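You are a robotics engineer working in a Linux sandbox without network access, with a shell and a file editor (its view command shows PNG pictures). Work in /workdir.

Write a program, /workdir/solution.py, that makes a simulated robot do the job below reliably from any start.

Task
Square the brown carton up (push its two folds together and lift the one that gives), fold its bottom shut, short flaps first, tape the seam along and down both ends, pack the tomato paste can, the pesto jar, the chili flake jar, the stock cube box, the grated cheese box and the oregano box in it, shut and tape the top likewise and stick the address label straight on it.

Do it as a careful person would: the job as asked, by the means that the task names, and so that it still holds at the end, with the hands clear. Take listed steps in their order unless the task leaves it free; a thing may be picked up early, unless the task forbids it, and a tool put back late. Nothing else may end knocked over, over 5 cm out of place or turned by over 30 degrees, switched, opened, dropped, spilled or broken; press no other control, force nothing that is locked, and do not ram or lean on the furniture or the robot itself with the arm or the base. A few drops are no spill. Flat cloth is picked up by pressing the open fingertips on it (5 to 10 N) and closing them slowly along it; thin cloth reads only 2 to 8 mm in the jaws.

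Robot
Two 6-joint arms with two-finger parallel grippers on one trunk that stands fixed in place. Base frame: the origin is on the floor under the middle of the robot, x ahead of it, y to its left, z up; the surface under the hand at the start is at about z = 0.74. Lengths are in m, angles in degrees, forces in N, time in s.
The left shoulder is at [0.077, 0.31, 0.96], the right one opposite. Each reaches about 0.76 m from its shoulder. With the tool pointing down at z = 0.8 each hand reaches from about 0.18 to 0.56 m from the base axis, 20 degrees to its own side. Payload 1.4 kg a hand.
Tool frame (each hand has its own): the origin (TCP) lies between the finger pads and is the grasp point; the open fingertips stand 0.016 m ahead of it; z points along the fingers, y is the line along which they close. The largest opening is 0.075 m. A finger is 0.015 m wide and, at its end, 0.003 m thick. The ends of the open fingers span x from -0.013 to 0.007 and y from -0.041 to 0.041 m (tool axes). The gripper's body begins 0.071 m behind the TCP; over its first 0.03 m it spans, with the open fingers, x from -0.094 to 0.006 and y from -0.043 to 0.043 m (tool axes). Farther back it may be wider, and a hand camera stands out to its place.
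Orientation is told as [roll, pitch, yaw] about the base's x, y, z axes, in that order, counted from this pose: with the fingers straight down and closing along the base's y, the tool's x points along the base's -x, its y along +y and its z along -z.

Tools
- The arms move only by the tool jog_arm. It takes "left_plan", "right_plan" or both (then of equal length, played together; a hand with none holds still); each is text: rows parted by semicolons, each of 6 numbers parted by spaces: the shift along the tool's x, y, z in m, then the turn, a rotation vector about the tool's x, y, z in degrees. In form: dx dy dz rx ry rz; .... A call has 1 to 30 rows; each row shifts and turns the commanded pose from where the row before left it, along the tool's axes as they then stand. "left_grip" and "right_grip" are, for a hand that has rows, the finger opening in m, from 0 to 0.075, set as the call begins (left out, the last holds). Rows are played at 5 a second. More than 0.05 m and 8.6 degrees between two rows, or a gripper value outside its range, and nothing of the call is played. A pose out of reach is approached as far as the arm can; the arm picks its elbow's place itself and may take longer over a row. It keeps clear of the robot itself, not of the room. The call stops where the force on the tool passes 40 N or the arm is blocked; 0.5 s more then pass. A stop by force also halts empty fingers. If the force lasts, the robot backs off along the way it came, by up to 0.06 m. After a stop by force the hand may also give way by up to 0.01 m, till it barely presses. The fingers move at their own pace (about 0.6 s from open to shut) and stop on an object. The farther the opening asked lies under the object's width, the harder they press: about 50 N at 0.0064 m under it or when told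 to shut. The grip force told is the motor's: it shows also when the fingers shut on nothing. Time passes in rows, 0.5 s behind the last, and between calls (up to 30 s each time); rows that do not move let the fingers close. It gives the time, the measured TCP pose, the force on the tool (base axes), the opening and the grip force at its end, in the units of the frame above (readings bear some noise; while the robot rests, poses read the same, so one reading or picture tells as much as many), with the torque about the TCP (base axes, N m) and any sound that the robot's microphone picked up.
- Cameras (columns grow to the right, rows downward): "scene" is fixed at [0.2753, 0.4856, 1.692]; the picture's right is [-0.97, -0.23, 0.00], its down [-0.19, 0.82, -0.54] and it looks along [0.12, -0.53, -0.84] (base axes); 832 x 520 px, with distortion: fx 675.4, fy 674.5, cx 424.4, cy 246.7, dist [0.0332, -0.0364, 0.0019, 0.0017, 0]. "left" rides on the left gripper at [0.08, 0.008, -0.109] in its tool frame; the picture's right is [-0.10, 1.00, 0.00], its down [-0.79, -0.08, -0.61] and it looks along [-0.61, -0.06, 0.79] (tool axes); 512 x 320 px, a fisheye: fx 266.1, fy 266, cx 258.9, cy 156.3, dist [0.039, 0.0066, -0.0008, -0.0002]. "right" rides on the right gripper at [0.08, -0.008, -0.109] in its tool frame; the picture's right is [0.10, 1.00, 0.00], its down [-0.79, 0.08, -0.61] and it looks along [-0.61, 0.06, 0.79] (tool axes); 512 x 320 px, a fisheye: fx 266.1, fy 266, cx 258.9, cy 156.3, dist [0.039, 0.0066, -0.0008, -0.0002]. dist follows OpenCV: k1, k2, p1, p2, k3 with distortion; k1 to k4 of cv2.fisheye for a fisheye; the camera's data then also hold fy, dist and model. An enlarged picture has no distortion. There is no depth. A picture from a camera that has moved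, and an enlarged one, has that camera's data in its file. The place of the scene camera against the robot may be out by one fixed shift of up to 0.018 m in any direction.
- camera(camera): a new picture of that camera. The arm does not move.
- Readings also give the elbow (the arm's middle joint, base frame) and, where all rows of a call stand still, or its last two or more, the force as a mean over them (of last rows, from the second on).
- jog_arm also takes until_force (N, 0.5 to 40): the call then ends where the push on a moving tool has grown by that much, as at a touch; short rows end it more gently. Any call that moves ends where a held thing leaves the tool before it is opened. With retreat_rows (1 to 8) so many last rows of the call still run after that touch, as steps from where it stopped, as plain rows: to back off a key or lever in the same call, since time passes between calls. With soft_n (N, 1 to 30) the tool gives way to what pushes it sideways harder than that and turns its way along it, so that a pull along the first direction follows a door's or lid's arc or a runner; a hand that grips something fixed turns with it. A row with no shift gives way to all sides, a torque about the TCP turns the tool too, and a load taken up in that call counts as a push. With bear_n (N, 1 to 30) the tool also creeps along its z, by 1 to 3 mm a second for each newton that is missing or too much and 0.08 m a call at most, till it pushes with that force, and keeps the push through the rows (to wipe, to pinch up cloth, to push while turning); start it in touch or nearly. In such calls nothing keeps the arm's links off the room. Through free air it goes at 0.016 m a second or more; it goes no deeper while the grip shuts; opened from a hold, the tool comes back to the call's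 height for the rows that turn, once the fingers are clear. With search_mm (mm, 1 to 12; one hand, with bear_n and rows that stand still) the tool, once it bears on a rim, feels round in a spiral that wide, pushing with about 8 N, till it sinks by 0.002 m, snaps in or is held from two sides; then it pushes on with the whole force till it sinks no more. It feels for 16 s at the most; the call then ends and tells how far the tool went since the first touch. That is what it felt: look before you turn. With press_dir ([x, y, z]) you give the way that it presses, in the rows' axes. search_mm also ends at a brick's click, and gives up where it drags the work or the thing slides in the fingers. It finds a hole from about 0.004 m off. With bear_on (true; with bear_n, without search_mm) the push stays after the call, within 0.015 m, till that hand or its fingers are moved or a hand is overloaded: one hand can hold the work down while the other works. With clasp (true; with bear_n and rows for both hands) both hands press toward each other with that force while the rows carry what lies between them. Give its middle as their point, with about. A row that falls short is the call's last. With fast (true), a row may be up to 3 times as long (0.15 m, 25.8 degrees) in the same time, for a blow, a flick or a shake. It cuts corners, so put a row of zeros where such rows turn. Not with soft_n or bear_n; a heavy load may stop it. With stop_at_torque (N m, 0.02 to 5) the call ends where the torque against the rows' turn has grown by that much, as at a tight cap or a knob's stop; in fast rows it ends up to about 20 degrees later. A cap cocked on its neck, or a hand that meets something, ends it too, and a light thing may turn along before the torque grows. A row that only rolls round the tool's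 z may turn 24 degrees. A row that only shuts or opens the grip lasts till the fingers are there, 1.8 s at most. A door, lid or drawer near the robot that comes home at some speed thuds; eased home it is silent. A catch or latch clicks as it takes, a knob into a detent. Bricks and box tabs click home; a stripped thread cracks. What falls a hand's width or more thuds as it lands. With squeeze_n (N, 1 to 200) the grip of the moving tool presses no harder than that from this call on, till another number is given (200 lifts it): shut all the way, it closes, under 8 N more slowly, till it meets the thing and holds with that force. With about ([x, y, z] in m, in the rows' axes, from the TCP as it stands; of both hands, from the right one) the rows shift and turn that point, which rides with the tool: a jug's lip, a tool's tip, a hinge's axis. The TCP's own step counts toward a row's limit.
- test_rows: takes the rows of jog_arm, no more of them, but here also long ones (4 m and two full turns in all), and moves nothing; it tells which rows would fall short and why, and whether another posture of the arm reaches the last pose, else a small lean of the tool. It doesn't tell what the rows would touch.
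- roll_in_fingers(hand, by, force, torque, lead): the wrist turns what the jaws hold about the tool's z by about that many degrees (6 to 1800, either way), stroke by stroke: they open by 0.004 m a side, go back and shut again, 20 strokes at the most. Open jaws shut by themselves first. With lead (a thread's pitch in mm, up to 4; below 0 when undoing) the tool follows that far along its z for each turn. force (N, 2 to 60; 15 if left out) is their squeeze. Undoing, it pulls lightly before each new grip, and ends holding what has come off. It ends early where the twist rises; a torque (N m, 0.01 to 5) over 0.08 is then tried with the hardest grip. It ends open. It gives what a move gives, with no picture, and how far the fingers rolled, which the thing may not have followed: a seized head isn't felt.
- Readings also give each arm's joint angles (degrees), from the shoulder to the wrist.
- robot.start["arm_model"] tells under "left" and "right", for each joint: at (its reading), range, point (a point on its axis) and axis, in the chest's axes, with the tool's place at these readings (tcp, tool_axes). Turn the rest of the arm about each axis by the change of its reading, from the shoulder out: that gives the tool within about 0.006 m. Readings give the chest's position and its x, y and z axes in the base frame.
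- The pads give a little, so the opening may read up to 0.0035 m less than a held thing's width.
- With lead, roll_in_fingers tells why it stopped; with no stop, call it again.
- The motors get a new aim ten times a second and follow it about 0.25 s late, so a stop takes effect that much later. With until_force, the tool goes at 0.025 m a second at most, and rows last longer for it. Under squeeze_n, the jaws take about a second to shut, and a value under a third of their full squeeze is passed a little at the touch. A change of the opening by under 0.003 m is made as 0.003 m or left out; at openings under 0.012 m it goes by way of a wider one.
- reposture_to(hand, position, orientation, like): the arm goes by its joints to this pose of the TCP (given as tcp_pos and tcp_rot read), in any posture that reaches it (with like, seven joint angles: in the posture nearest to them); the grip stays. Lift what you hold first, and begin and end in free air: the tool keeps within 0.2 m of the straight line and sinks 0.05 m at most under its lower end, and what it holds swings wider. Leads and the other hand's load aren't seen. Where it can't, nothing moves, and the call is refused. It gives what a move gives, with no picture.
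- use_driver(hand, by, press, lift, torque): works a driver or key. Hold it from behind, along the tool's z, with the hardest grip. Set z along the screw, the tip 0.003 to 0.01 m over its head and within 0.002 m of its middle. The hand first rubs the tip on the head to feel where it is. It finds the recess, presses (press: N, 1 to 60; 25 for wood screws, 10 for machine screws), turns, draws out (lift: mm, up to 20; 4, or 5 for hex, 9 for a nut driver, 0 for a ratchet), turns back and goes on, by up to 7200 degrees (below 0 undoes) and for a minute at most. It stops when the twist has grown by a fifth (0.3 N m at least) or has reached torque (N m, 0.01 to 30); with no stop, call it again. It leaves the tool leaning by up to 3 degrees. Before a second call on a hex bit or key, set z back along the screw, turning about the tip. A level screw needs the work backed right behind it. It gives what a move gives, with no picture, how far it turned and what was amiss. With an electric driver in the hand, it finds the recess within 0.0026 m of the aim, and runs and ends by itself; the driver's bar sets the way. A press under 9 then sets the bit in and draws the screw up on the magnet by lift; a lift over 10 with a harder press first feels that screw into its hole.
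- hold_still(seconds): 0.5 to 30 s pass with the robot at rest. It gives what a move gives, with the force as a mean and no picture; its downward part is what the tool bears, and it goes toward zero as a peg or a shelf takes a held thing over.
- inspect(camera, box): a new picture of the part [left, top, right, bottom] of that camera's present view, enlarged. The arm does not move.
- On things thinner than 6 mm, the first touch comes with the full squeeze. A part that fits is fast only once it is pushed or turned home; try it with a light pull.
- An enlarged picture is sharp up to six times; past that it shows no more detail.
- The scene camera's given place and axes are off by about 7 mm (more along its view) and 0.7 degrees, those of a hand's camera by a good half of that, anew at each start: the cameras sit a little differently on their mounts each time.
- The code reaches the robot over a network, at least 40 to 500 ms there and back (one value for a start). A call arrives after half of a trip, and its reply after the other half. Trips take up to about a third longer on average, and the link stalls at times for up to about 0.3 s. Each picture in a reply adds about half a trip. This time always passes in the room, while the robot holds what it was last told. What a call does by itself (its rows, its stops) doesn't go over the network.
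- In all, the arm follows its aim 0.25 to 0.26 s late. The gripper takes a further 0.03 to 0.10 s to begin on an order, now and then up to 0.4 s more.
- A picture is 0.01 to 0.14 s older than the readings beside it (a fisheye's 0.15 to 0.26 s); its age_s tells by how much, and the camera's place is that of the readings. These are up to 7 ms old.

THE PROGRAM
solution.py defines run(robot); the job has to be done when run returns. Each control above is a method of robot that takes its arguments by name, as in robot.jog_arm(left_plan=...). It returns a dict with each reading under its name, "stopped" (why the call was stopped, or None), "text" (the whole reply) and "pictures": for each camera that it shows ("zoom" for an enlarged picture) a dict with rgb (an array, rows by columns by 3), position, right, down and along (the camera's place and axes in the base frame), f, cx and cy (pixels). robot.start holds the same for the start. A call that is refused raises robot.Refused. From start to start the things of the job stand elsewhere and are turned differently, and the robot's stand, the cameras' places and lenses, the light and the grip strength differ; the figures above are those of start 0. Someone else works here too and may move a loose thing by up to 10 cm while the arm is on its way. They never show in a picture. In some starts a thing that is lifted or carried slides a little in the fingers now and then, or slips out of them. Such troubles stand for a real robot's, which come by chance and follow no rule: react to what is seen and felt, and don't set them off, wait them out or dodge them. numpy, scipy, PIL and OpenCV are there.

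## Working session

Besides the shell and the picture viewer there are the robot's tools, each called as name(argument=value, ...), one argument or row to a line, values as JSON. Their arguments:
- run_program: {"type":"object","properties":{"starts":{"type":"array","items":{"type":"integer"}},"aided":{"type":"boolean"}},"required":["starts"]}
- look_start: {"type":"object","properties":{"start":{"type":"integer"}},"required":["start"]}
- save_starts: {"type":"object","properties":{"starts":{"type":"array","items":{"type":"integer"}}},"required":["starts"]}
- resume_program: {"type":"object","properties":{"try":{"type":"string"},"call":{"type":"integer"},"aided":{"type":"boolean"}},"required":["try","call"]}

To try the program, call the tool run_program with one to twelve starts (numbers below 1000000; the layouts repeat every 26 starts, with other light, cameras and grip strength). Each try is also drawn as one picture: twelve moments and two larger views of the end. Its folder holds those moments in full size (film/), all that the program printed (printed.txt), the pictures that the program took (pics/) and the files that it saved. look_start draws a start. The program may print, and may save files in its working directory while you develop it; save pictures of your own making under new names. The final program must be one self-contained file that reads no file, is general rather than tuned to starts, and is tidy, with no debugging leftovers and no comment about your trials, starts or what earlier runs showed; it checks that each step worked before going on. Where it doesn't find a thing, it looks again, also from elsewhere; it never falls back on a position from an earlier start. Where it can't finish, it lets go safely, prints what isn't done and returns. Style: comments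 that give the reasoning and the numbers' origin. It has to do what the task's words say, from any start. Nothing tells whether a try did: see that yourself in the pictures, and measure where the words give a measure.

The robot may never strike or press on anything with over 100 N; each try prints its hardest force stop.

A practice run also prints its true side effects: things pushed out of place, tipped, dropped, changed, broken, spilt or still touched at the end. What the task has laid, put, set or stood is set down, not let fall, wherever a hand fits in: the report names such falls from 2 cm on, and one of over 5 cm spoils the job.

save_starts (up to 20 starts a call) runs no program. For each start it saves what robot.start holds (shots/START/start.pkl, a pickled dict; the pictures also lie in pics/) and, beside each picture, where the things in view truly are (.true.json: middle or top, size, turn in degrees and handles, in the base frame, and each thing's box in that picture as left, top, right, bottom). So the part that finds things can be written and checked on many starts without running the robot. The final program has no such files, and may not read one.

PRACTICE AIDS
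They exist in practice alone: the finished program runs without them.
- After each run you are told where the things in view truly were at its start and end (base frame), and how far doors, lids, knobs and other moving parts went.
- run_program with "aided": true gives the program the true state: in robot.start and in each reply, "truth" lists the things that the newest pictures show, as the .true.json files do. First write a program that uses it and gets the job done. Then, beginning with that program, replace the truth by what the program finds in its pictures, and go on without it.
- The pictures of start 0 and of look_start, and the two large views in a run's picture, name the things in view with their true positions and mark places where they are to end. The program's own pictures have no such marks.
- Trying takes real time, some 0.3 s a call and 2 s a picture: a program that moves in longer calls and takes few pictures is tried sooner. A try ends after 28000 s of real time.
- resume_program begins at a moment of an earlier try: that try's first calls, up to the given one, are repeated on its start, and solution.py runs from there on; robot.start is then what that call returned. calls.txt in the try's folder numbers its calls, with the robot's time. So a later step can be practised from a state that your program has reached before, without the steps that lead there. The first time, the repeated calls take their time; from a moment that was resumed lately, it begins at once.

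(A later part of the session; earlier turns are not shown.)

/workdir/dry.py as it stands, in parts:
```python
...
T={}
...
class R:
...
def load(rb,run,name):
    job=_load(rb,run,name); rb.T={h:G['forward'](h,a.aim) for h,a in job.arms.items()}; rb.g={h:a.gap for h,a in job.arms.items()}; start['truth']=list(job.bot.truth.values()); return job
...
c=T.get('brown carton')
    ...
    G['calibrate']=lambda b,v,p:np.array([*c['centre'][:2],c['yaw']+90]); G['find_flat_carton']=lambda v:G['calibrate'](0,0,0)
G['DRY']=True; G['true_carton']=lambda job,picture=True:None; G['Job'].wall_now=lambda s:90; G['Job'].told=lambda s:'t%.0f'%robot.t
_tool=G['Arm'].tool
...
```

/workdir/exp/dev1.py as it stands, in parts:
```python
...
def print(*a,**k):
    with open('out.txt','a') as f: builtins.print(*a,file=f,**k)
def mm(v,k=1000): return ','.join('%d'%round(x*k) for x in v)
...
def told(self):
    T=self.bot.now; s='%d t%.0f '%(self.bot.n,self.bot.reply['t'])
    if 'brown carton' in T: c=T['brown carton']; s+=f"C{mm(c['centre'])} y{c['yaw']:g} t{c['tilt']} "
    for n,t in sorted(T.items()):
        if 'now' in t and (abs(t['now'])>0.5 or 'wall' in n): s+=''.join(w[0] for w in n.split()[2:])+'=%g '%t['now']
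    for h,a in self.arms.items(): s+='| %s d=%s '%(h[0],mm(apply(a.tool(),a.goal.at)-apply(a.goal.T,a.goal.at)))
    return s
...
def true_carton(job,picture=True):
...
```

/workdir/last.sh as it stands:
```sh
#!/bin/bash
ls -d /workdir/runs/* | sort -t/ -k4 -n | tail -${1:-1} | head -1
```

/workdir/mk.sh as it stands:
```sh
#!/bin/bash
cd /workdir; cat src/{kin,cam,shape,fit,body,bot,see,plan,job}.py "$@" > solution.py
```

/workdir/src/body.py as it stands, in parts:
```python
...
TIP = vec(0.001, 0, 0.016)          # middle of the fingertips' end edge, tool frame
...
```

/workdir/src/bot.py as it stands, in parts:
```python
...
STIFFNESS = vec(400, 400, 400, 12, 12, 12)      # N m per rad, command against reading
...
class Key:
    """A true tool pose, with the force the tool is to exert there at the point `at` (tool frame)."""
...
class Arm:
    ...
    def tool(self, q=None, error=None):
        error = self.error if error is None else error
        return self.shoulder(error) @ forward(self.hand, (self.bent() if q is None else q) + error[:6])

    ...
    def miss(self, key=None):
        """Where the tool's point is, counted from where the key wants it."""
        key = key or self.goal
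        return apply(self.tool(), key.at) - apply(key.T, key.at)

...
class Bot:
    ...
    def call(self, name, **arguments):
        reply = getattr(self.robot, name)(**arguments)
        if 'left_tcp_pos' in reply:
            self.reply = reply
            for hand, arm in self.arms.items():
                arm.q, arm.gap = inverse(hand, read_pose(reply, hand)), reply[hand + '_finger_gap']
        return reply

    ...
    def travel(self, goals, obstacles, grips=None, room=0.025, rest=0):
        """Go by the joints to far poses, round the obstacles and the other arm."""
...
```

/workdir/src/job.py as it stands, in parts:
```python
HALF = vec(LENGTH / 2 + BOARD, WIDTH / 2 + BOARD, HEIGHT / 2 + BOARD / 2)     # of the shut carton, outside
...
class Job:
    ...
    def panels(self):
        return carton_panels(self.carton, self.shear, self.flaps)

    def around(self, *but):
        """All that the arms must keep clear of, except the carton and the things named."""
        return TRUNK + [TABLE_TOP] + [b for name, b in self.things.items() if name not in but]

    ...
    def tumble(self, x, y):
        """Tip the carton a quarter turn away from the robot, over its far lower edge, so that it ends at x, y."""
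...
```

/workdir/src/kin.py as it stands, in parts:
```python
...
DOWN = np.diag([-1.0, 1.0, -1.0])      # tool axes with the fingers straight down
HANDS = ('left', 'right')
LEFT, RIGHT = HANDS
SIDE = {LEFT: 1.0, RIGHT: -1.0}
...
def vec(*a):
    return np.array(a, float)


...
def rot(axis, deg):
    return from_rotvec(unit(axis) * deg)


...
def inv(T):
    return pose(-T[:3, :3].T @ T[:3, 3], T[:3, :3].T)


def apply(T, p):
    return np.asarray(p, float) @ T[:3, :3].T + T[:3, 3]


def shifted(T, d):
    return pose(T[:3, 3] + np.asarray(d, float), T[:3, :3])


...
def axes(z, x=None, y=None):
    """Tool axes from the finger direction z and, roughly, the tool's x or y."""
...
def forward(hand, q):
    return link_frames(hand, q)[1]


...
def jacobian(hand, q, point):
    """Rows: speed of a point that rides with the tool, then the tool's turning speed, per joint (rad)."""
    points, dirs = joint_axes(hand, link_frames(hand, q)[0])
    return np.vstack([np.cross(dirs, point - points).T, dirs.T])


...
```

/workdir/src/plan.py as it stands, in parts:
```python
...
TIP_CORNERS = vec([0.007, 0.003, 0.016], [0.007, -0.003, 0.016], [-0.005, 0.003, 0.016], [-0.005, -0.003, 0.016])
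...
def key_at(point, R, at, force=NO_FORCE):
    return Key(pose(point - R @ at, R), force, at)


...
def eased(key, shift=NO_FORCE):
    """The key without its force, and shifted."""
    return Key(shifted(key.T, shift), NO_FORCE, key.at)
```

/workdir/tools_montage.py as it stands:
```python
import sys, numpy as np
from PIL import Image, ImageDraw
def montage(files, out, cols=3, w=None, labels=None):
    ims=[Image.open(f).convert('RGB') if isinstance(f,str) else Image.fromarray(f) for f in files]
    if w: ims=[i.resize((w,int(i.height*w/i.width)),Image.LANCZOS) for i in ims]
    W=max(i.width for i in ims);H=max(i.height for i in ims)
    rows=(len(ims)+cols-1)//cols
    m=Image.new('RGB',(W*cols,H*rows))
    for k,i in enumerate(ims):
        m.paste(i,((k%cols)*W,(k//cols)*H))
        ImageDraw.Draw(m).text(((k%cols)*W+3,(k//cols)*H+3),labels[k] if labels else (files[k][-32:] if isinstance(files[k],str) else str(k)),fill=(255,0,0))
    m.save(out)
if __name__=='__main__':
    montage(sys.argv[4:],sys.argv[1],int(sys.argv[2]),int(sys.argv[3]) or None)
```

resume_program(
  try="runs/037_start7",
  call=49,
  aided=true,
)

```text
start 7: the program ran to its end; ended at 133 s after 13 calls; force stops 0; side effects: none; picture: runs/038_start7/film.png
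truly, at the start (base frame, m): brown carton middle [0.451, -0.115, 0.742], turned -85.0 degrees; tomato paste can middle [0.545, 0.136, 0.78], turned 83.0 degrees; brown carton inside top [0.407, -0.119, 0.828], turned -85.0 degrees; pesto jar middle [0.447, 0.14, 0.782], turned 88.0 degrees; chili flake jar middle [0.349, 0.143, 0.784], turned 93.0 degrees; stock cube box middle [0.548, 0.236, 0.764], turned 87.0 degrees; grated cheese box middle [0.45, 0.24, 0.778], turned 92.0 degrees; oregano box middle [0.352, 0.243, 0.774], turned 86.0 degrees; address label middle [0.608, -0.493, 0.815], turned -89.0 degrees; brown carton front bottom flap middle [0.357, -0.123, 0.742], turned to 0.0 degrees (shut 90.0, open 0.0); brown carton left bottom flap middle [0.358, -0.088, 0.749], turned to 0.0 degrees (shut 90.0, open 0.0); brown carton back bottom flap middle [0.373, -0.293, 0.752], turned to 0.0 degrees (shut 90.0, open 0.0); brown carton left wall middle [0.448, -0.08, 0.749], turned to 2.0 degrees (shut 90.0, open 0.0); brown carton back wall middle [0.467, -0.284, 0.752], turned to 178.0 degrees (shut 90.0, open 0.0); brown carton left top flap middle [0.537, -0.072, 0.749], turned to 0.0 degrees (shut 90.0, open 0.0); brown carton front top flap middle [0.544, -0.106, 0.742], turned to 0.0 degrees (shut 90.0, open 0.0)
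truly, at the end (base frame, m): brown carton middle [0.325, -0.108, 0.742], turned -102.0 degrees; tomato paste can middle [0.545, 0.137, 0.78], turned 83.0 degrees; pesto jar middle [0.446, 0.142, 0.782], turned 88.0 degrees; chili flake jar middle [0.349, 0.143, 0.784], turned 93.0 degrees; stock cube box middle [0.548, 0.236, 0.764], turned 87.0 degrees; grated cheese box middle [0.45, 0.24, 0.778], turned 92.0 degrees; oregano box middle [0.352, 0.243, 0.774], turned 86.0 degrees; address label middle [0.608, -0.493, 0.815], turned -89.0 degrees; brown carton right wall middle [0.3, -0.226, 0.829], turned to 90.5 degrees (shut 90.0, open 0.0); brown carton right top flap middle [0.388, -0.245, 0.829], turned to -0.0 degrees (shut 90.0, open 0.0); brown carton right bottom flap middle [0.212, -0.207, 0.829], turned to -0.0 degrees (shut 90.0, open 0.0); brown carton back wall middle [0.326, -0.106, 0.915], turned to 89.5 degrees (shut 90.0, open 0.0); brown carton back top flap middle [0.417, -0.126, 0.915], turned to 0.0 degrees (shut 90.0, open 0.0); brown carton back bottom flap middle [0.234, -0.086, 0.915], turned to 0.2 degrees (shut 90.0, open 0.0); red tape gun middle [0.402, -0.629, 0.778], turned 90.0 degrees; packing board middle [0.403, -0.628, 0.744], turned -90.0 degrees
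truly, parts that move: brown carton front bottom flap turns from 90 (shut) to 0 (open) degrees: 0 at the start, 0 to 0.3 on the way, 0.3 at the end; brown carton left bottom flap turns from 90 (shut) to 0 (open) degrees: 0 at the start, 0 to 0 on the way, 0 at the end; brown carton back bottom flap turns from 90 (shut) to 0 (open) degrees: 0 at the start, 0 to 0.2 on the way, 0.2 at the end; brown carton left wall turns from 90 (shut) to 0 (open) degrees: 2 at the start, 2 to 135 on the way, 90.5 at the end; brown carton back wall turns from 90 (shut) to 0 (open) degrees: 178 at the start, 45 to 178 on the way, 89.5 at the end; brown carton left top flap turns from 90 (shut) to 0 (open) degrees: 0 at the start, 0 to 0 on the way, 0 at the end; brown carton front top flap turns from 90 (shut) to 0 (open) degrees: 0 at the start, 0 to 1.1 on the way, 1.1 at the end; brown carton back top flap turns from 90 (shut) to 0 (open) degrees: 0 at the start, 0 to 0 on the way, 0 at the end
```

```bash
cd /workdir; R=$(./last.sh); cat $R/out.txt; tail -3 $R/printed.txt; ls $R/film; python3 tools_montage.py tmp/m.png 3 430 $(ls $R/film/* | tail -6)
```

```text
left merit 2.0 [ 0.215 -0.74  -0.637] [ 0.215 -0.74  -0.637] [ 0.007 -0.003  0.016]
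right merit 0.8301977539475376 [ 0.207  0.934 -0.29 ] [ 0.207  0.934 -0.29 ] [0.007 0.003 0.016]
felt {'left': np.float64(-0.0007431084391726832), 'right': np.float64(-0.005890999781124519)}
55 t118 C430,-121,771 y-90 t11 bw=75 lw=105 | l d=1,-4,5 | r d=-1,1,-4 
56 t121 C326,-124,788 y-93 t15 bw=74.7 lw=105.3 | l d=1,-5,5 | r d=-1,0,-2 
57 t123 C325,-108,742 y-102 t0 bw=89.5 lw=90.5 | l d=-1,-5,5 | r d=-4,1,-6 
58 t125 C325,-108,742 y-102 t0 bw=89.5 ftf=1.1 lw=90.5 | l d=-2,-6,5 | r d=-3,2,-7 
59 t127 C325,-108,742 y-102 t0 bw=89.5 ftf=1.1 lw=90.5 | l d=-2,-8,8 | r d=-1,3,-3 
true carton 325,-108,828 phi -12.2 moved -149,3,-47 [ -9.8 -89.6  -9.5] res 0.0009 62 t132 C325,-108,742 y-102 t0 bw=89.5 | l d=1,1,0 | r d=0,1,-1 
== saved up call 62
00_53s.png
01_59s.png
02_70s.png
03_75s.png
04_81s.png
05_87s.png
06_104s.png
07_111s.png
08_118s.png
09_125s.png
10_133s.png
11_133s.png
```

View /workdir/tmp/m.png

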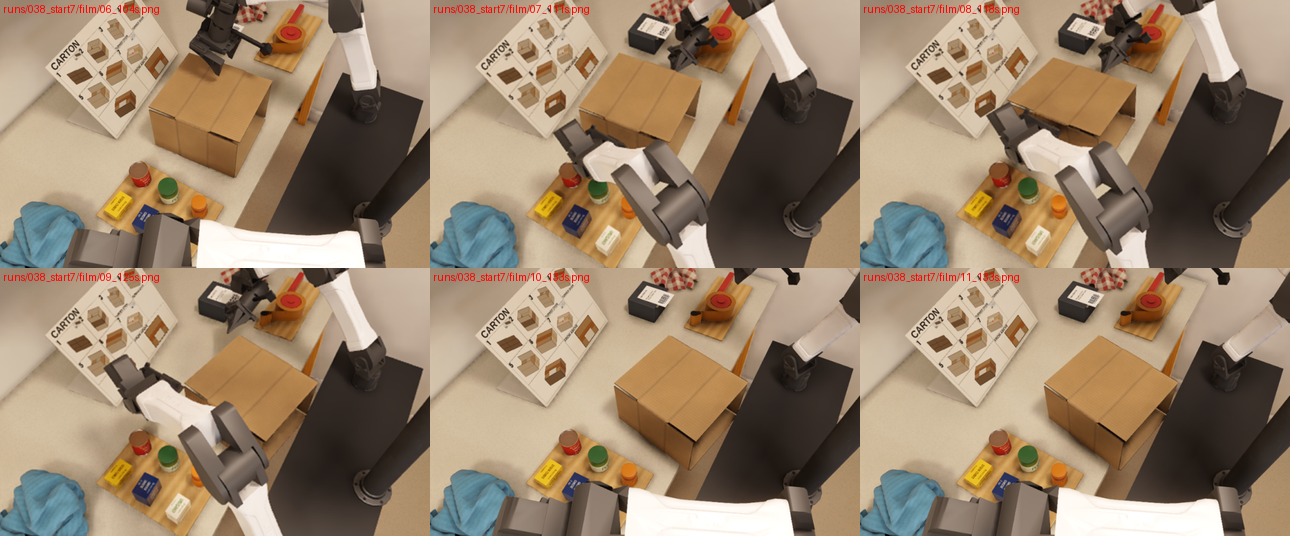

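```bash
cd /workdir; cat >> exp/dev1.py <<'E'
def spy(job,pic=False):
    keep=(job.carton,job.shear,dict(job.flaps)); true_carton(job,pic); P=job.panels()
    print('    tips on walls',[mm(apply(inv(P[i][0]),apply(job.arms[h].tool(),job.arms[h].goal.at))) for h,i in ((LEFT,3),(RIGHT,9))])
    job.carton,job.shear,job.flaps=keep
E
cat > exp/f1.py <<'E'
def run(robot):
    job=load(robot,'037_start7','square'); c=job.carton[:3,3]; job.chunk=2
    mv=job.bot.move; n=[0]
    def move(*a,**k):
        mv(*a,**k); spy(job); n[0]+=1
        if n[0] in (4,6):
            for h in HANDS: job.bot.call('camera',camera=h)
            job.bot.call('camera',camera='scene')
    job.bot.move=move
    job.tumble(c[0]+0.02,job.carton[1,3])
E
./mk.sh exp/dev1.py exp/f1.py; sed -i "s/G\['DRY'\]=True;/G['spy']=lambda *a:None;/" dry.py; python3 dry.py 7
```

```text
dry ok, robot time 22, cpu 2
```

resume_program(
  try="runs/037_start7",
  call=49,
  aided=true,
)

```text
start 7: the program ran to its end; ended at 134 s after 22 calls; force stops 0; side effects: none; picture: runs/039_start7/film.png
truly, at the start (base frame, m): brown carton middle [0.451, -0.115, 0.742], turned -85.0 degrees; tomato paste can middle [0.545, 0.136, 0.78], turned 83.0 degrees; brown carton inside top [0.407, -0.119, 0.828], turned -85.0 degrees; pesto jar middle [0.447, 0.14, 0.782], turned 88.0 degrees; chili flake jar middle [0.349, 0.143, 0.784], turned 93.0 degrees; stock cube box middle [0.548, 0.236, 0.764], turned 87.0 degrees; grated cheese box middle [0.45, 0.24, 0.778], turned 92.0 degrees; oregano box middle [0.352, 0.243, 0.774], turned 86.0 degrees; address label middle [0.608, -0.493, 0.815], turned -89.0 degrees; brown carton front bottom flap middle [0.357, -0.123, 0.742], turned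 to 0.0 degrees (shut 90.0, open 0.0); brown carton left bottom flap middle [0.358, -0.088, 0.749], turned to 0.0 degrees (shut 90.0, open 0.0); brown carton back bottom flap middle [0.373, -0.293, 0.752], turned to 0.0 degrees (shut 90.0, open 0.0); brown carton left wall middle [0.448, -0.08, 0.749], turned to 2.0 degrees (shut 90.0, open 0.0); brown carton back wall middle [0.467, -0.284, 0.752], turned to 178.0 degrees (shut 90.0, open 0.0); brown carton left top flap middle [0.537, -0.072, 0.749], turned to 0.0 degrees (shut 90.0, open 0.0); brown carton front top flap middle [0.544, -0.106, 0.742], turned to 0.0 degrees (shut 90.0, open 0.0)
truly, at the end (base frame, m): brown carton middle [0.334, -0.118, 0.742], turned -100.0 degrees; tomato paste can middle [0.545, 0.137, 0.78], turned 83.0 degrees; brown carton inside top [0.29, -0.11, 0.828], turned -100.0 degrees; pesto jar middle [0.446, 0.142, 0.782], turned 88.0 degrees; stock cube box middle [0.548, 0.236, 0.764], turned 87.0 degrees; grated cheese box middle [0.45, 0.24, 0.778], turned 92.0 degrees; oregano box middle [0.352, 0.243, 0.774], turned 86.0 degrees; address label middle [0.608, -0.493, 0.815], turned -89.0 degrees; brown carton left top flap middle [0.444, -0.013, 0.829], turned to 0.0 degrees (shut 90.0, open 0.0); brown carton right top flap middle [0.401, -0.253, 0.828], turned to -0.0 degrees (shut 90.0, open 0.0); brown carton back top flap middle [0.426, -0.134, 0.915], turned to 0.0 degrees (shut 90.0, open 0.0); brown carton left wall middle [0.355, 0.003, 0.829], turned to 90.2 degrees (shut 90.0, open 0.0); brown carton right wall middle [0.312, -0.237, 0.829], turned to 90.2 degrees (shut 90.0, open 0.0); brown carton front top flap middle [0.426, -0.134, 0.742], turned to 0.8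 degrees (shut 90.0, open 0.0); brown carton back wall middle [0.334, -0.117, 0.915], turned to 89.8 degrees (shut 90.0, open 0.0); goods board middle [0.448, 0.19, 0.744], turned 88.0 degrees
truly, parts that move: brown carton front bottom flap turns from 90 (shut) to 0 (open) degrees: 0 at the start, 0 to 0.3 on the way, 0.3 at the end; brown carton left bottom flap turns from 90 (shut) to 0 (open) degrees: 0 at the start, 0 to 0 on the way, 0 at the end; brown carton back bottom flap turns from 90 (shut) to 0 (open) degrees: 0 at the start, 0 to 0 on the way, 0 at the end; brown carton left wall turns from 90 (shut) to 0 (open) degrees: 2 at the start, 2 to 105.4 on the way, 90.2 at the end; brown carton back wall turns from 90 (shut) to 0 (open) degrees: 178 at the start, 74.6 to 178 on the way, 89.8 at the end; brown carton left top flap turns from 90 (shut) to 0 (open) degrees: 0 at the start, 0 to 0 on the way, 0 at the end; brown carton front top flap turns from 90 (shut) to 0 (open) degrees: 0 at the start, 0 to 0.8 on the way, 0.8 at the end; brown carton right wall turns from 90 (shut) to 0 (open) degrees: 86.1 at the start, 86.1 to 105.4 on the way, 90.2 at the end
```

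```bash
cd /workdir; R=$(./last.sh); cat $R/out.txt | cut -c1-220 | head -24; tail -3 $R/printed.txt; python3 tools_montage.py tmp/m.png 3 430 $(ls $R/pics/*.png | tail -6)
```

```text
left merit 2.0 [ 0.215 -0.74  -0.637] [ 0.215 -0.74  -0.637] [ 0.007 -0.003  0.016]
right merit 0.8301977539475376 [ 0.207  0.934 -0.29 ] [ 0.207  0.934 -0.29 ] [0.007 0.003 0.016]
true carton 454,-111,829 phi 2.9 moved 0,0,0 [ 0.  -0.   0.1] res 0.0008 51 t113 C454,-111,742 y-87 t0 bw=91.4 lw=88.6 rw=88.6 | l d=-1,1,1 | r d=0,-1,-2 
    tips on walls ['51,-6,-31', '-48,1,-31']
true carton 454,-111,829 phi 2.9 moved 0,0,0 [-0.1 -0.1  0.1] res 0.0007 52 t114 C454,-111,742 y-87 t0 bw=89.8 lw=90.2 rw=90.2 | l d=0,3,1 | r d=1,-2,-3 
    tips on walls ['51,1,-29', '-47,1,-29']
true carton 454,-111,829 phi 2.7 moved 0,0,0 [-0.1 -0.1 -0.2] res 0.0010 53 t115 C454,-111,742 y-87 t0 bw=89.5 lw=90.5 rw=90.5 | l d=2,9,-5 | r d=2,-5,-4 
    tips on walls ['46,1,-28', '-46,2,-28']
felt {'left': np.float64(-0.001394241156806382), 'right': np.float64(-0.005287184551575887)}
true carton 452,-110,831 phi 2.4 moved -2,1,2 [ 1.   0.  -0.4] res 0.0006 54 t116 C452,-108,744 y-88 t1 bw=89.4 lw=90.6 rw=90.6 | l d=1,1,0 | r d=-1,0,-2 
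    tips on walls ['46,1,-28', '-48,1,-28']
true carton 476,-129,847 phi -1.4 moved 22,-18,19 [ 9.3  0.1 -4.2] res 0.0010 58 t118 C477,-115,762 y-91 t9 bw=78.7 lw=101.3 rw=101.3 | l d=1,-2,3 | r d=-3,1,-4 
    tips on walls ['45,1,-28', '-78,1,-14']
58 t118 C477,-115,762 y-91 t9 bw=78.7 lw=101.3 rw=101.3 | l d=1,-2,3 | r d=-3,1,-4 
true carton 443,-133,853 phi 2.4 moved -11,-22,24 [11.8  1.5 -0.3] res 0.0009 59 t120 C441,-115,768 y-88 t12 bw=75.6 lw=104.4 rw=104.4 | l d=0,-4,5 | r d=-1,1,-4 
    tips on walls ['46,0,-28', '-87,1,-31']
62 t120 C441,-115,768 y-88 t12 bw=75.6 lw=104.4 rw=104.4 | l d=0,-4,5 | r d=-1,1,-4 
true carton 397,-136,862 phi 1.0 moved -57,-25,33 [11.5  5.2 -1.3] res 0.0008 63 t122 C389,-119,777 y-89 t13 bw=74.6 lw=105.4 rw=105.4 | l d=0,-4,6 | r d=-1,1,-3 
    tips on walls ['48,0,-29', '-87,0,-32']
63 t122 C389,-119,777 y-89 t13 bw=74.6 lw=105.4 rw=105.4 | l d=0,-4,6 | r d=-1,1,-3 
true carton 353,-140,866 phi -1.5 moved -101,-29,38 [10.1  8.4 -3.5] res 0.0007 64 t124 C341,-124,782 y-91 t13 bw=74.6 lw=105.4 rw=105.4 | l d=1,-4,6 | r d=-1,0,-2 
    tips on walls ['53,0,-32', '-88,0,-31']
64 t124 C341,-124,782 y-91 t13 bw=74.6 lw=105.4 rw=105.4 | l d=1,-4,6 | r d=-1,0,-2 
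true carton 334,-118,829 phi -10.1 moved -121,-7,0 [  0.    0.1 -12.9] res 0.0007 65 t125 C334,-118,742 y-100 t0 bw=89.8 lw=90.2 rw=90.2 | l d=0,-7,8 | r d=-3,1,-3 
```

View /workdir/tmp/m.png

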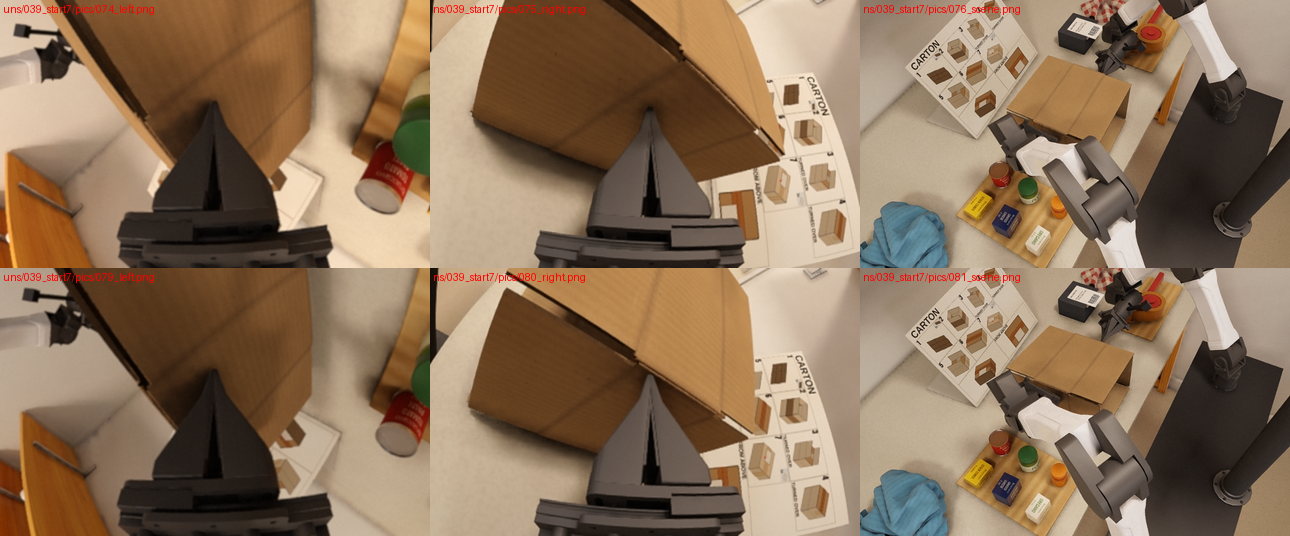

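```bash
cd /workdir; cat >> exp/dev1.py <<'E'
def exerted(arm,at=None):
    at=arm.goal.at if at is None else at
    J=jacobian(arm.hand,arm.q,apply(forward(arm.hand,arm.q),at))[:3]; w=vec(.1,.1,.1,1,1,1)
    return np.linalg.lstsq(J.T*w[:,None],STIFFNESS*np.radians(arm.aim-arm.q)*w,rcond=None)[0]
E
cat > exp/f2.py <<'E'
def run(robot):
    job=load(robot,'033_start7','survey'); bot=job.bot; R=job.arms[RIGHT]
    hold=key_at(vec(0.40,-0.04,0.747),rot(X,-25)@DOWN,TIP,-15*Z)
    job.travel({LEFT:eased(hold,0.03*Z).T},{LEFT:0.0}); bot.move({LEFT:[eased(hold,-0.004*Z),hold]})
    for name,F in (('vert',DOWN),('x17',rot(X,17)@DOWN),('x40',rot(X,40)@DOWN),('y-20',rot(Y,-20)@DOWN),('y20',rot(Y,20)@DOWN),('xy',rot(X,15)@rot(Y,15)@DOWN)):
        at=TIP_CORNERS[np.argmax(TIP_CORNERS@(F.T@-Z))]; p=vec(0.44,-0.30,0.747)
        bot.move({RIGHT:[eased(R.goal,0.03*Z)]}) if name!='vert' else bot.travel({RIGHT:key_at(p+0.03*Z,F,at).T},job.around(),{RIGHT:0.0})
        bot.move({RIGHT:[key_at(p+0.03*Z,F,at),key_at(p,F,at),key_at(p,F,at,-8*Z)]})
        s=name+' '; p0=R.miss(); out=[]
        for f in (2,4,6,8,10):
            bot.move({RIGHT:[key_at(p,F,at,-8*Z-f*Y)]}); s+=' | %d: %s F%s'%(f,mm(R.miss()-p0),exerted(R).round(1))
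        print(s,job.told().split('|')[0])
        bot.move({RIGHT:[key_at(p,F,at,-8*Z),key_at(p,F,at)]})
E
./mk.sh exp/dev1.py exp/f2.py; python3 dry.py 7
```

```text
dry ok, robot time 55, cpu 0
```

resume_program(
  try="runs/033_start7",
  call=28,
  aided=true,
)

```text
start 7: the program ran to its end; ended at 122 s after 50 calls; force stops 0; side effects: parcel back is still touched; parcel left is still touched; parcel left bottom is still touched; picture: runs/040_start7/film.png
truly, at the start (base frame, m): brown carton middle [0.451, -0.115, 0.742], turned -85.0 degrees; tomato paste can middle [0.545, 0.136, 0.78], turned 83.0 degrees; brown carton inside top [0.407, -0.119, 0.828], turned -85.0 degrees; pesto jar middle [0.447, 0.14, 0.782], turned 88.0 degrees; chili flake jar middle [0.349, 0.143, 0.784], turned 93.0 degrees; stock cube box middle [0.548, 0.236, 0.764], turned 87.0 degrees; grated cheese box middle [0.45, 0.24, 0.778], turned 92.0 degrees; oregano box middle [0.352, 0.243, 0.774], turned 86.0 degrees; address label middle [0.608, -0.493, 0.815], turned -89.0 degrees; brown carton front bottom flap middle [0.357, -0.123, 0.742], turned to 0.0 degrees (shut 90.0, open 0.0); brown carton left bottom flap middle [0.358, -0.088, 0.749], turned to 0.0 degrees (shut 90.0, open 0.0); brown carton back bottom flap middle [0.373, -0.293, 0.752], turned to 0.0 degrees (shut 90.0, open 0.0); brown carton left wall middle [0.448, -0.08, 0.749], turned to 2.0 degrees (shut 90.0, open 0.0); brown carton back wall middle [0.467, -0.284, 0.752], turned to 178.0 degrees (shut 90.0, open 0.0); brown carton left top flap middle [0.537, -0.072, 0.749], turned to 0.0 degrees (shut 90.0, open 0.0); brown carton front top flap middle [0.544,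 -0.106, 0.742], turned to 0.0 degrees (shut 90.0, open 0.0)
truly, at the end (base frame, m): brown carton middle [0.451, -0.115, 0.742], turned -85.0 degrees; tomato paste can middle [0.545, 0.136, 0.78], turned 83.0 degrees; brown carton inside top [0.406, -0.119, 0.828], turned -85.0 degrees; pesto jar middle [0.447, 0.14, 0.782], turned 88.0 degrees; chili flake jar middle [0.349, 0.143, 0.784], turned 93.0 degrees; stock cube box middle [0.548, 0.236, 0.764], turned 87.0 degrees; grated cheese box middle [0.45, 0.24, 0.778], turned 92.0 degrees; oregano box middle [0.352, 0.243, 0.774], turned 86.0 degrees; address label middle [0.608, -0.493, 0.815], turned -89.0 degrees; brown carton back wall middle [0.466, -0.284, 0.752], turned to 178.0 degrees (shut 90.0, open 0.0); brown carton back bottom flap middle [0.373, -0.293, 0.751], turned to 0.0 degrees (shut 90.0, open 0.0); brown carton left wall middle [0.447, -0.08, 0.748], turned to 2.0 degrees (shut 90.0, open 0.0); brown carton left bottom flap middle [0.358, -0.088, 0.748], turned to 0.1 degrees (shut 90.0, open 0.0); brown carton front bottom flap middle [0.357, -0.124, 0.742], turned to 0.1 degrees (shut 90.0, open 0.0); brown carton back top flap middle [0.56, -0.276, 0.752], turned to 0.0 degrees (shut 90.0, open 0.0); brown carton left top flap middle [0.537, -0.072, 0.748], turned to 0.0 degrees (shut 90.0, open 0.0)
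truly, parts that move: brown carton front bottom flap turns from 90 (shut) to 0 (open) degrees: 0 at the start, 0 to 0.1 on the way, 0.1 at the end; brown carton left bottom flap turns from 90 (shut) to 0 (open) degrees: 0 at the start, 0 to 0.1 on the way, 0.1 at the end; brown carton back bottom flap turns from 90 (shut) to 0 (open) degrees: 0 at the start, 0 to 0 on the way, 0 at the end; brown carton left wall turns from 90 (shut) to 0 (open) degrees: 2 at the start, 2 to 2 on the way, 2 at the end; brown carton back wall turns from 90 (shut) to 0 (open) degrees: 178 at the start, 178 to 178 on the way, 178 at the end; brown carton left top flap turns from 90 (shut) to 0 (open) degrees: 0 at the start, 0 to 0 on the way, 0 at the end; brown carton front top flap turns from 90 (shut) to 0 (open) degrees: 0 at the start, 0 to 0 on the way, 0 at the end; brown carton back top flap turns from 90 (shut) to 0 (open) degrees: 0 at the start, 0 to 0 on the way, 0 at the end
```

```bash
cd /workdir; R=$(./last.sh); cat $R/out.txt | cut -c1-330 | head -24; tail -3 $R/printed.txt
```

```text
vert  | 2: 0,-1,0 F[ -1.1  -1.4 -17.2] | 4: 0,-1,0 F[ -1.1  -3.3 -17.4] | 6: 0,-2,0 F[ -1.1  -5.3 -17.2] | 8: 0,-2,0 F[ -1.1  -7.1 -17.5] | 10: 0,-2,0 F[ -1.2  -9.1 -17.6] 37 t71 C451,-115,742 y-85 t0 bw=178 lw=2 
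x17  | 2: 0,0,0 F[ -0.8   0.4 -15.8] | 4: 0,-2,0 F[ -1.   -1.1 -16.8] | 6: 0,-2,0 F[ -1.1  -2.9 -17.1] | 8: 0,-2,0 F[ -1.   -4.7 -17.4] | 10: 0,-2,0 F[ -1.2  -6.7 -17.2] 45 t80 C451,-115,742 y-85 t0 bw=178 lw=2 
x40  | 2: 0,0,0 F[ -0.9   2.2 -14.1] | 4: 0,0,0 F[ -0.9   0.  -13.7] | 6: 0,-1,0 F[ -1.1  -1.2 -14.6] | 8: 0,-1,0 F[ -1.1  -2.7 -15. ] | 10: 0,-2,1 F[ -1.   -4.  -15.7] 53 t90 C451,-115,742 y-85 t0 bw=178 lw=2 
y-20  | 2: 0,-1,0 F[  3.   -1.4 -22.4] | 4: 0,-1,-1 F[  2.5  -3.3 -20.7] | 6: 0,-2,0 F[  2.8  -5.3 -21.6] | 8: 0,-1,-1 F[  2.6  -7.3 -20.9] | 10: 0,-2,0 F[  2.8  -9.3 -21.7] 61 t100 C451,-115,742 y-85 t0 bw=178 lw=2 
y20  | 2: 0,-2,0 F[ -3.9  -1.  -16.9] | 4: 0,-2,0 F[ -3.7  -2.9 -16.3] | 6: 0,-2,1 F[ -3.8  -4.9 -16. ] | 8: 0,-3,0 F[ -3.7  -6.8 -16.4] | 10: -1,-4,1 F[ -3.7  -8.5 -15.9] 69 t111 C451,-115,742 y-85 t0 bw=178 lw=2 
xy  | 2: 0,-1,-1 F[ -2.7   0.1 -15.7] | 4: 0,-1,-1 F[ -2.7  -1.8 -15.9] | 6: 0,-2,0 F[ -2.9  -3.6 -15.8] | 8: 0,-2,0 F[ -3.1  -5.4 -16.3] | 10: -1,-2,-1 F[ -2.8  -7.5 -15.5] 77 t120 C451,-115,742 y-85 t0 bw=178 lw=2 
```

```bash
cd /workdir; cat > exp/f1.py <<'E'
def run(robot):
    job=load(robot,'037_start7','square'); bot=job.bot
    for name,dirs,sq in (('norm',{LEFT:vec(0.2,-0.93,-0.29),RIGHT:vec(0.2,0.93,-0.29)},6),('slant',{LEFT:vec(0.2,-0.64,-0.74),RIGHT:vec(0.2,0.64,-0.74)},6),('slant',{LEFT:vec(0.2,-0.64,-0.74),RIGHT:vec(0.2,0.64,-0.74)},10)):
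        print('-----',name,sq); true_carton(job); T=job.carton; out={h:SIDE[h]*T[:3,0] for h in HANDS}; K={}
        for h in HANDS:
            F=axes(dirs[h],x=-X); at=TIP_CORNERS[np.argmax(TIP_CORNERS@(F.T@-out[h]))]
            K[h]=key_at(apply(T,(SIDE[h]*HALF[0],0.05,0)),F,at,-sq*out[h])
        job.travel({h:eased(K[h],0.02*out[h]).T for h in HANDS},{h:0.0 for h in HANDS})
        for depth in np.arange(0.0, 0.035, 0.005):
            bot.move({h: [eased(K[h], -depth * out[h])] for h in HANDS}, step=0.005)
            felt = {h: job.arms[h].miss(K[h]) @ out[h] for h in HANDS}
            if sum(felt.values()) + 2 * depth > 0.007: break
        K={h:Key(shifted(k.T,felt[h]*out[h]),k.force,k.at) for h,k in K.items()}
        for z in (0,0.005,0.01,0.02,0.04,0.0):
            bot.move({h:[Key(shifted(k.T,z*Z),k.force,k.at)] for h,k in K.items()},step=0.005)
            spy(job); print('       F',[exerted(a).round(1) for a in job.arms.values()],[bot.reply[h+'_wrist_force'] for h in HANDS])
        bot.move({h:[eased(k),eased(k,0.02*out[h])] for h,k in K.items()})
E
./mk.sh exp/dev1.py exp/f1.py; python3 dry.py 7
```

```text
dry ok, robot time 37, cpu 0
```

resume_program(
  try="runs/037_start7",
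  call=49,
  aided=true,
)

```text
start 7: the program ran to its end; ended at 151 s after 36 calls; force stops 0; side effects: none; picture: runs/041_start7/film.png
truly, at the start (base frame, m): brown carton middle [0.451, -0.115, 0.742], turned -85.0 degrees; tomato paste can middle [0.545, 0.136, 0.78], turned 83.0 degrees; brown carton inside top [0.407, -0.119, 0.828], turned -85.0 degrees; pesto jar middle [0.447, 0.14, 0.782], turned 88.0 degrees; chili flake jar middle [0.349, 0.143, 0.784], turned 93.0 degrees; stock cube box middle [0.548, 0.236, 0.764], turned 87.0 degrees; grated cheese box middle [0.45, 0.24, 0.778], turned 92.0 degrees; oregano box middle [0.352, 0.243, 0.774], turned 86.0 degrees; address label middle [0.608, -0.493, 0.815], turned -89.0 degrees; brown carton front bottom flap middle [0.357, -0.123, 0.742], turned to 0.0 degrees (shut 90.0, open 0.0); brown carton left bottom flap middle [0.358, -0.088, 0.749], turned to 0.0 degrees (shut 90.0, open 0.0); brown carton back bottom flap middle [0.373, -0.293, 0.752], turned to 0.0 degrees (shut 90.0, open 0.0); brown carton left wall middle [0.448, -0.08, 0.749], turned to 2.0 degrees (shut 90.0, open 0.0); brown carton back wall middle [0.467, -0.284, 0.752], turned to 178.0 degrees (shut 90.0, open 0.0); brown carton left top flap middle [0.537, -0.072, 0.749], turned to 0.0 degrees (shut 90.0, open 0.0); brown carton front top flap middle [0.544, -0.106, 0.742], turned to 0.0 degrees (shut 90.0, open 0.0)
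truly, at the end (base frame, m): brown carton middle [0.448, -0.04, 0.742], turned -89.0 degrees; tomato paste can middle [0.545, 0.137, 0.78], turned 83.0 degrees; brown carton inside top [0.403, -0.04, 0.828], turned -89.0 degrees; pesto jar middle [0.446, 0.142, 0.782], turned 88.0 degrees; chili flake jar middle [0.349, 0.143, 0.784], turned 93.0 degrees; stock cube box middle [0.548, 0.236, 0.764], turned 87.0 degrees; grated cheese box middle [0.45, 0.24, 0.778], turned 92.0 degrees; oregano box middle [0.352, 0.243, 0.774], turned 86.0 degrees; address label middle [0.608, -0.493, 0.815], turned -89.0 degrees; brown carton left wall middle [0.447, 0.047, 0.822], turned to 65.3 degrees (shut 90.0, open 0.0); brown carton right wall middle [0.45, -0.197, 0.82], turned to 65.3 degrees (shut 90.0, open 0.0); brown carton left top flap middle [0.537, 0.048, 0.822], turned to 0.0 degrees (shut 90.0, open 0.0); brown carton left bottom flap middle [0.357, 0.045, 0.822], turned to 0.0 degrees (shut 90.0, open 0.0); brown carton right top flap middle [0.54, -0.195, 0.82], turned to -0.0 degrees (shut 90.0, open 0.0); brown carton right bottom flap middle [0.361, -0.198, 0.82], turned to -0.0 degrees (shut 90.0, open 0.0); brown carton back wall middle [0.449, -0.11, 0.9], turned to 114.7 degrees (shut 90.0, open 0.0)
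truly, parts that move: brown carton front bottom flap turns from 90 (shut) to 0 (open) degrees: 0 at the start, 0 to 0.3 on the way, 0.3 at the end; brown carton left bottom flap turns from 90 (shut) to 0 (open) degrees: 0 at the start, 0 to 0 on the way, 0 at the end; brown carton back bottom flap turns from 90 (shut) to 0 (open) degrees: 0 at the start, 0 to 0 on the way, 0 at the end; brown carton left wall turns from 90 (shut) to 0 (open) degrees: 2 at the start, 2 to 99.5 on the way, 65.3 at the end; brown carton back wall turns from 90 (shut) to 0 (open) degrees: 178 at the start, 80.5 to 178 on the way, 114.7 at the end; brown carton left top flap turns from 90 (shut) to 0 (open) degrees: 0 at the start, 0 to 0 on the way, 0 at the end; brown carton front top flap turns from 90 (shut) to 0 (open) degrees: 0 at the start, 0 to 0 on the way, 0 at the end; brown carton right wall turns from 90 (shut) to 0 (open) degrees: 86.1 at the start, 53.1 to 99.5 on the way, 65.3 at the end
```

```bash
cd /workdir; R=$(./last.sh); cat $R/out.txt | sed -e 's/true carton.*res [0-9.]* //' | paste -sd' ' | sed -e 's/ \([0-9]* t[0-9]* C\)/\n\1/g' -e 's/  */ /g' | cut -c1-250; tail -3 $R/printed.txt
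```

```text
----- norm 6
50 t103 C454,-111,742 y-87 t0 bw=93.9 lw=86.1 rw=86.1 | l d=1,0,2 | r d=0,0,-2 
55 t113 C455,-110,742 y-87 t0 bw=91.4 lw=88.6 rw=88.6 | l d=0,0,1 | r d=0,-1,-2 tips on walls ['51,1,-2', '-48,2,-1'] F [array([ 0.4, -8.1, -0.4]), array([-0.5, 7. , 0.3])] [[-0.2, 4.4, -2.7], [-2.6, -0.8, -0.2]]
56 t114 C455,-108,743 y-87 t1 bw=91.4 lw=88.6 rw=88.6 | l d=-1,1,-1 | r d=0,-1,-3 tips on walls ['51,1,-1', '-52,2,0'] F [array([ 0.5, -7.5, 0.2]), array([-0.6, 5.7, 0.7])] [[0.4, 5.0, -1.4], [-2.7, -2.4, 0.8]]
57 t114 C454,-105,746 y-87 t2 bw=91.4 lw=88.7 rw=88.6 | l d=-1,1,0 | r d=0,-1,-3 tips on walls ['52,1,-2', '-57,2,-1'] F [array([ 0.5, -7.8, 0.1]), array([-0.1, 6.6, 0.4])] [[1.9, 5.6, -2.9], [1.5, -6.0, -1.8]]
58 t116 C454,-105,751 y-87 t4 bw=88.7 lw=91.3 rw=91.3 | l d=-1,1,-1 | r d=0,0,-4 tips on walls ['52,1,-2', '-66,2,0'] F [array([ 0.4, -8.2, 0.2]), array([-0.9, 4.5, 1.2])] [[-0.9, 5.8, -2.1], [3.7, -7.3, -1.4]]
59 t117 C456,-113,761 y-88 t9 bw=80.5 lw=99.5 rw=99.5 | l d=1,0,0 | r d=-2,1,-2 tips on walls ['52,1,-2', '-88,2,-2'] F [array([ 0.2, -6.5, 0.3]), array([0. , 2.9, 1.3])] [[0.0, 3.1, -2.3], [0.1, -2.6, -1.1]]
60 t119 C454,-115,742 y-86 t0 bw=87.6 lw=92.4 rw=92.4 | l d=1,3,0 | r d=2,4,24 tips on walls ['50,2,3', '-74,2,1'] F [array([ 0.8, -15.1, -0.5]), array([ 0.6, 10.2, -6.2])] [[0.5, 8.8, 1.4], [-0.2, -5.2, 5.0]] ----- slant 6
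62 t121 C454,-115,742 y-86 t0 bw=88.3 lw=91.7 rw=91.7 | l d=0,0,0 | r d=0,1,2 
67 t128 C453,-107,745 y-87 t1 bw=94.8 lw=85.3 rw=85.2 | l d=1,0,1 | r d=-1,0,-1 tips on walls ['50,1,1', '-44,2,2'] F [array([ 0.4, -7.5, -1.3]), array([-0.3, 4.8, 1.2])] [[1.4, 4.5, -0.6], [-4.3, -3.0, -0.3]]
68 t129 C453,-106,749 y-87 t0 bw=94.9 lw=85.1 rw=85.1 | l d=2,0,0 | r d=-1,0,-3 tips on walls ['49,1,1', '-44,2,2'] F [array([ 0.1, -6. , 0. ]), array([-0.3, 3.5, 2.8])] [[0.6, 4.5, -2.1], [1.2, -4.3, -2.0]]
69 t130 C454,-106,754 y-87 t1 bw=95.2 lw=84.8 rw=84.8 | l d=2,-1,-1 | r d=-1,0,-3 tips on walls ['49,1,1', '-44,2,1'] F [array([ 0. , -4.8, 1.2]), array([-0.2, 4.1, 2.2])] [[-0.6, 6.3, -2.5], [-1.6, -4.8, -1.5]]
70 t131 C454,-106,764 y-87 t1 bw=95.2 lw=84.8 rw=84.8 | l d=2,0,0 | r d=-1,0,-3 tips on walls ['49,1,1', '-44,2,2'] F [array([ 0.1, -5.8, 0.3]), array([-0.2, 3.9, 2.4])] [[-0.7, 4.8, -1.2], [-0.5, -5.3, -1.6]]
71 t133 C454,-106,784 y-87 t1 bw=95.3 lw=84.7 rw=84.7 | l d=1,0,0 | r d=-1,0,-3 tips on walls ['50,1,1', '-44,2,2'] F [array([-0. , -5.5, 0.4]), array([-0.3, 3.9, 2.4])] [[-0.8, 5.2, -1.8], [0.8, -5.6, -1.8]]
72 t135 C455,-105,747 y-87 t1 bw=95.4 lw=84.6 rw=84.6 | l d=1,0,2 | r d=0,0,-1 tips on walls ['49,1,1', '-44,2,2'] F [array([ 0.5, -7.6, -1.5]), array([ 0.1, 6.3, -0.3])] [[0.1, 4.6, 0.2], [0.1, -5.4, 0.4]] ----- slant 10
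74 t136 C452,-107,742 y-87 t0 bw=94.3 lw=85.7 rw=85.7 | l d=0,1,-1 | r d=1,-1,-1 
79 t142 C452,-89,746 y-88 t0 bw=99 lw=81 rw=81 | l d=2,-1,1 | r d=-1,0,-2 tips on walls ['49,2,1', '-43,2,1'] F [array([ 0.2, -9.9, 0. ]), array([-0.6, 7.9, 2.3])] [[-0.5, 9.6, -1.7], [0.2, -8.6, -1.0]]
80 t143 C450,-61,751 y-88 t4 bw=114.7 lw=65.3 rw=65.3 | l d=2,-6,6 | r d=-3,3,-1 tips on walls ['70,1,0', '-43,2,2'] F [array([ 0.2, -7.2, 0.3]), array([-0.6, 5.8, 3.5])] [[-1.0, 5.6, 0.0], [2.5, -6.8, -2.2]]
81 t144 C449,-38,761 y-89 t9 bw=126.9 lw=53.1 rw=53.1 | l d=2,-13,12 | r d=-6,13,6 tips on walls ['92,2,0', '-40,1,1'] F [array([ 0.1, -4. , 0.1]), array([-0.5, 0.8, 3.9])] [[0.8, 2.3, -0.2], [-0.1, -2.7, -1.3]]
82 t145 C448,-40,742 y-89 t0 bw=106.7 lw=73.3 rw=73.3 | l d=4,-18,17 | r d=-8,19,11 tips on walls ['104,35,2', '-88,3,1'] F [array([-0.3, -0.9, 0.5]), array([-0.3, -2.7, 3.8])] [[1.5, -0.3, -0.4], [-0.7, -0.7, -1.3]]
83 t147 C448,-40,742 y-89 t0 bw=106.7 lw=73.3 rw=73.3 | l d=3,-19,17 | r d=-8,19,11 tips on walls ['124,30,1', '-107,9,2'] F [array([-0.1, -0.4, 0.5]), array([-0.2, -2.3, 3.2])] [[0.1, 0.7, -1.1], [0.2, 0.4, -0.4]]
84 t149 C448,-40,742 y-89 t0 bw=105.8 lw=74.2 rw=74.2 | l d=5,-27,36 | r d=-8,24,31 tips on walls ['106,47,3', '-86,5,1'] F [array([ 0.3, -4.2, -7.3]), array([ 0.6, 8.2, -9.6])] [[-0.1, 1.4, 6.1], [-2.1, -5.3, 10.2]]
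```

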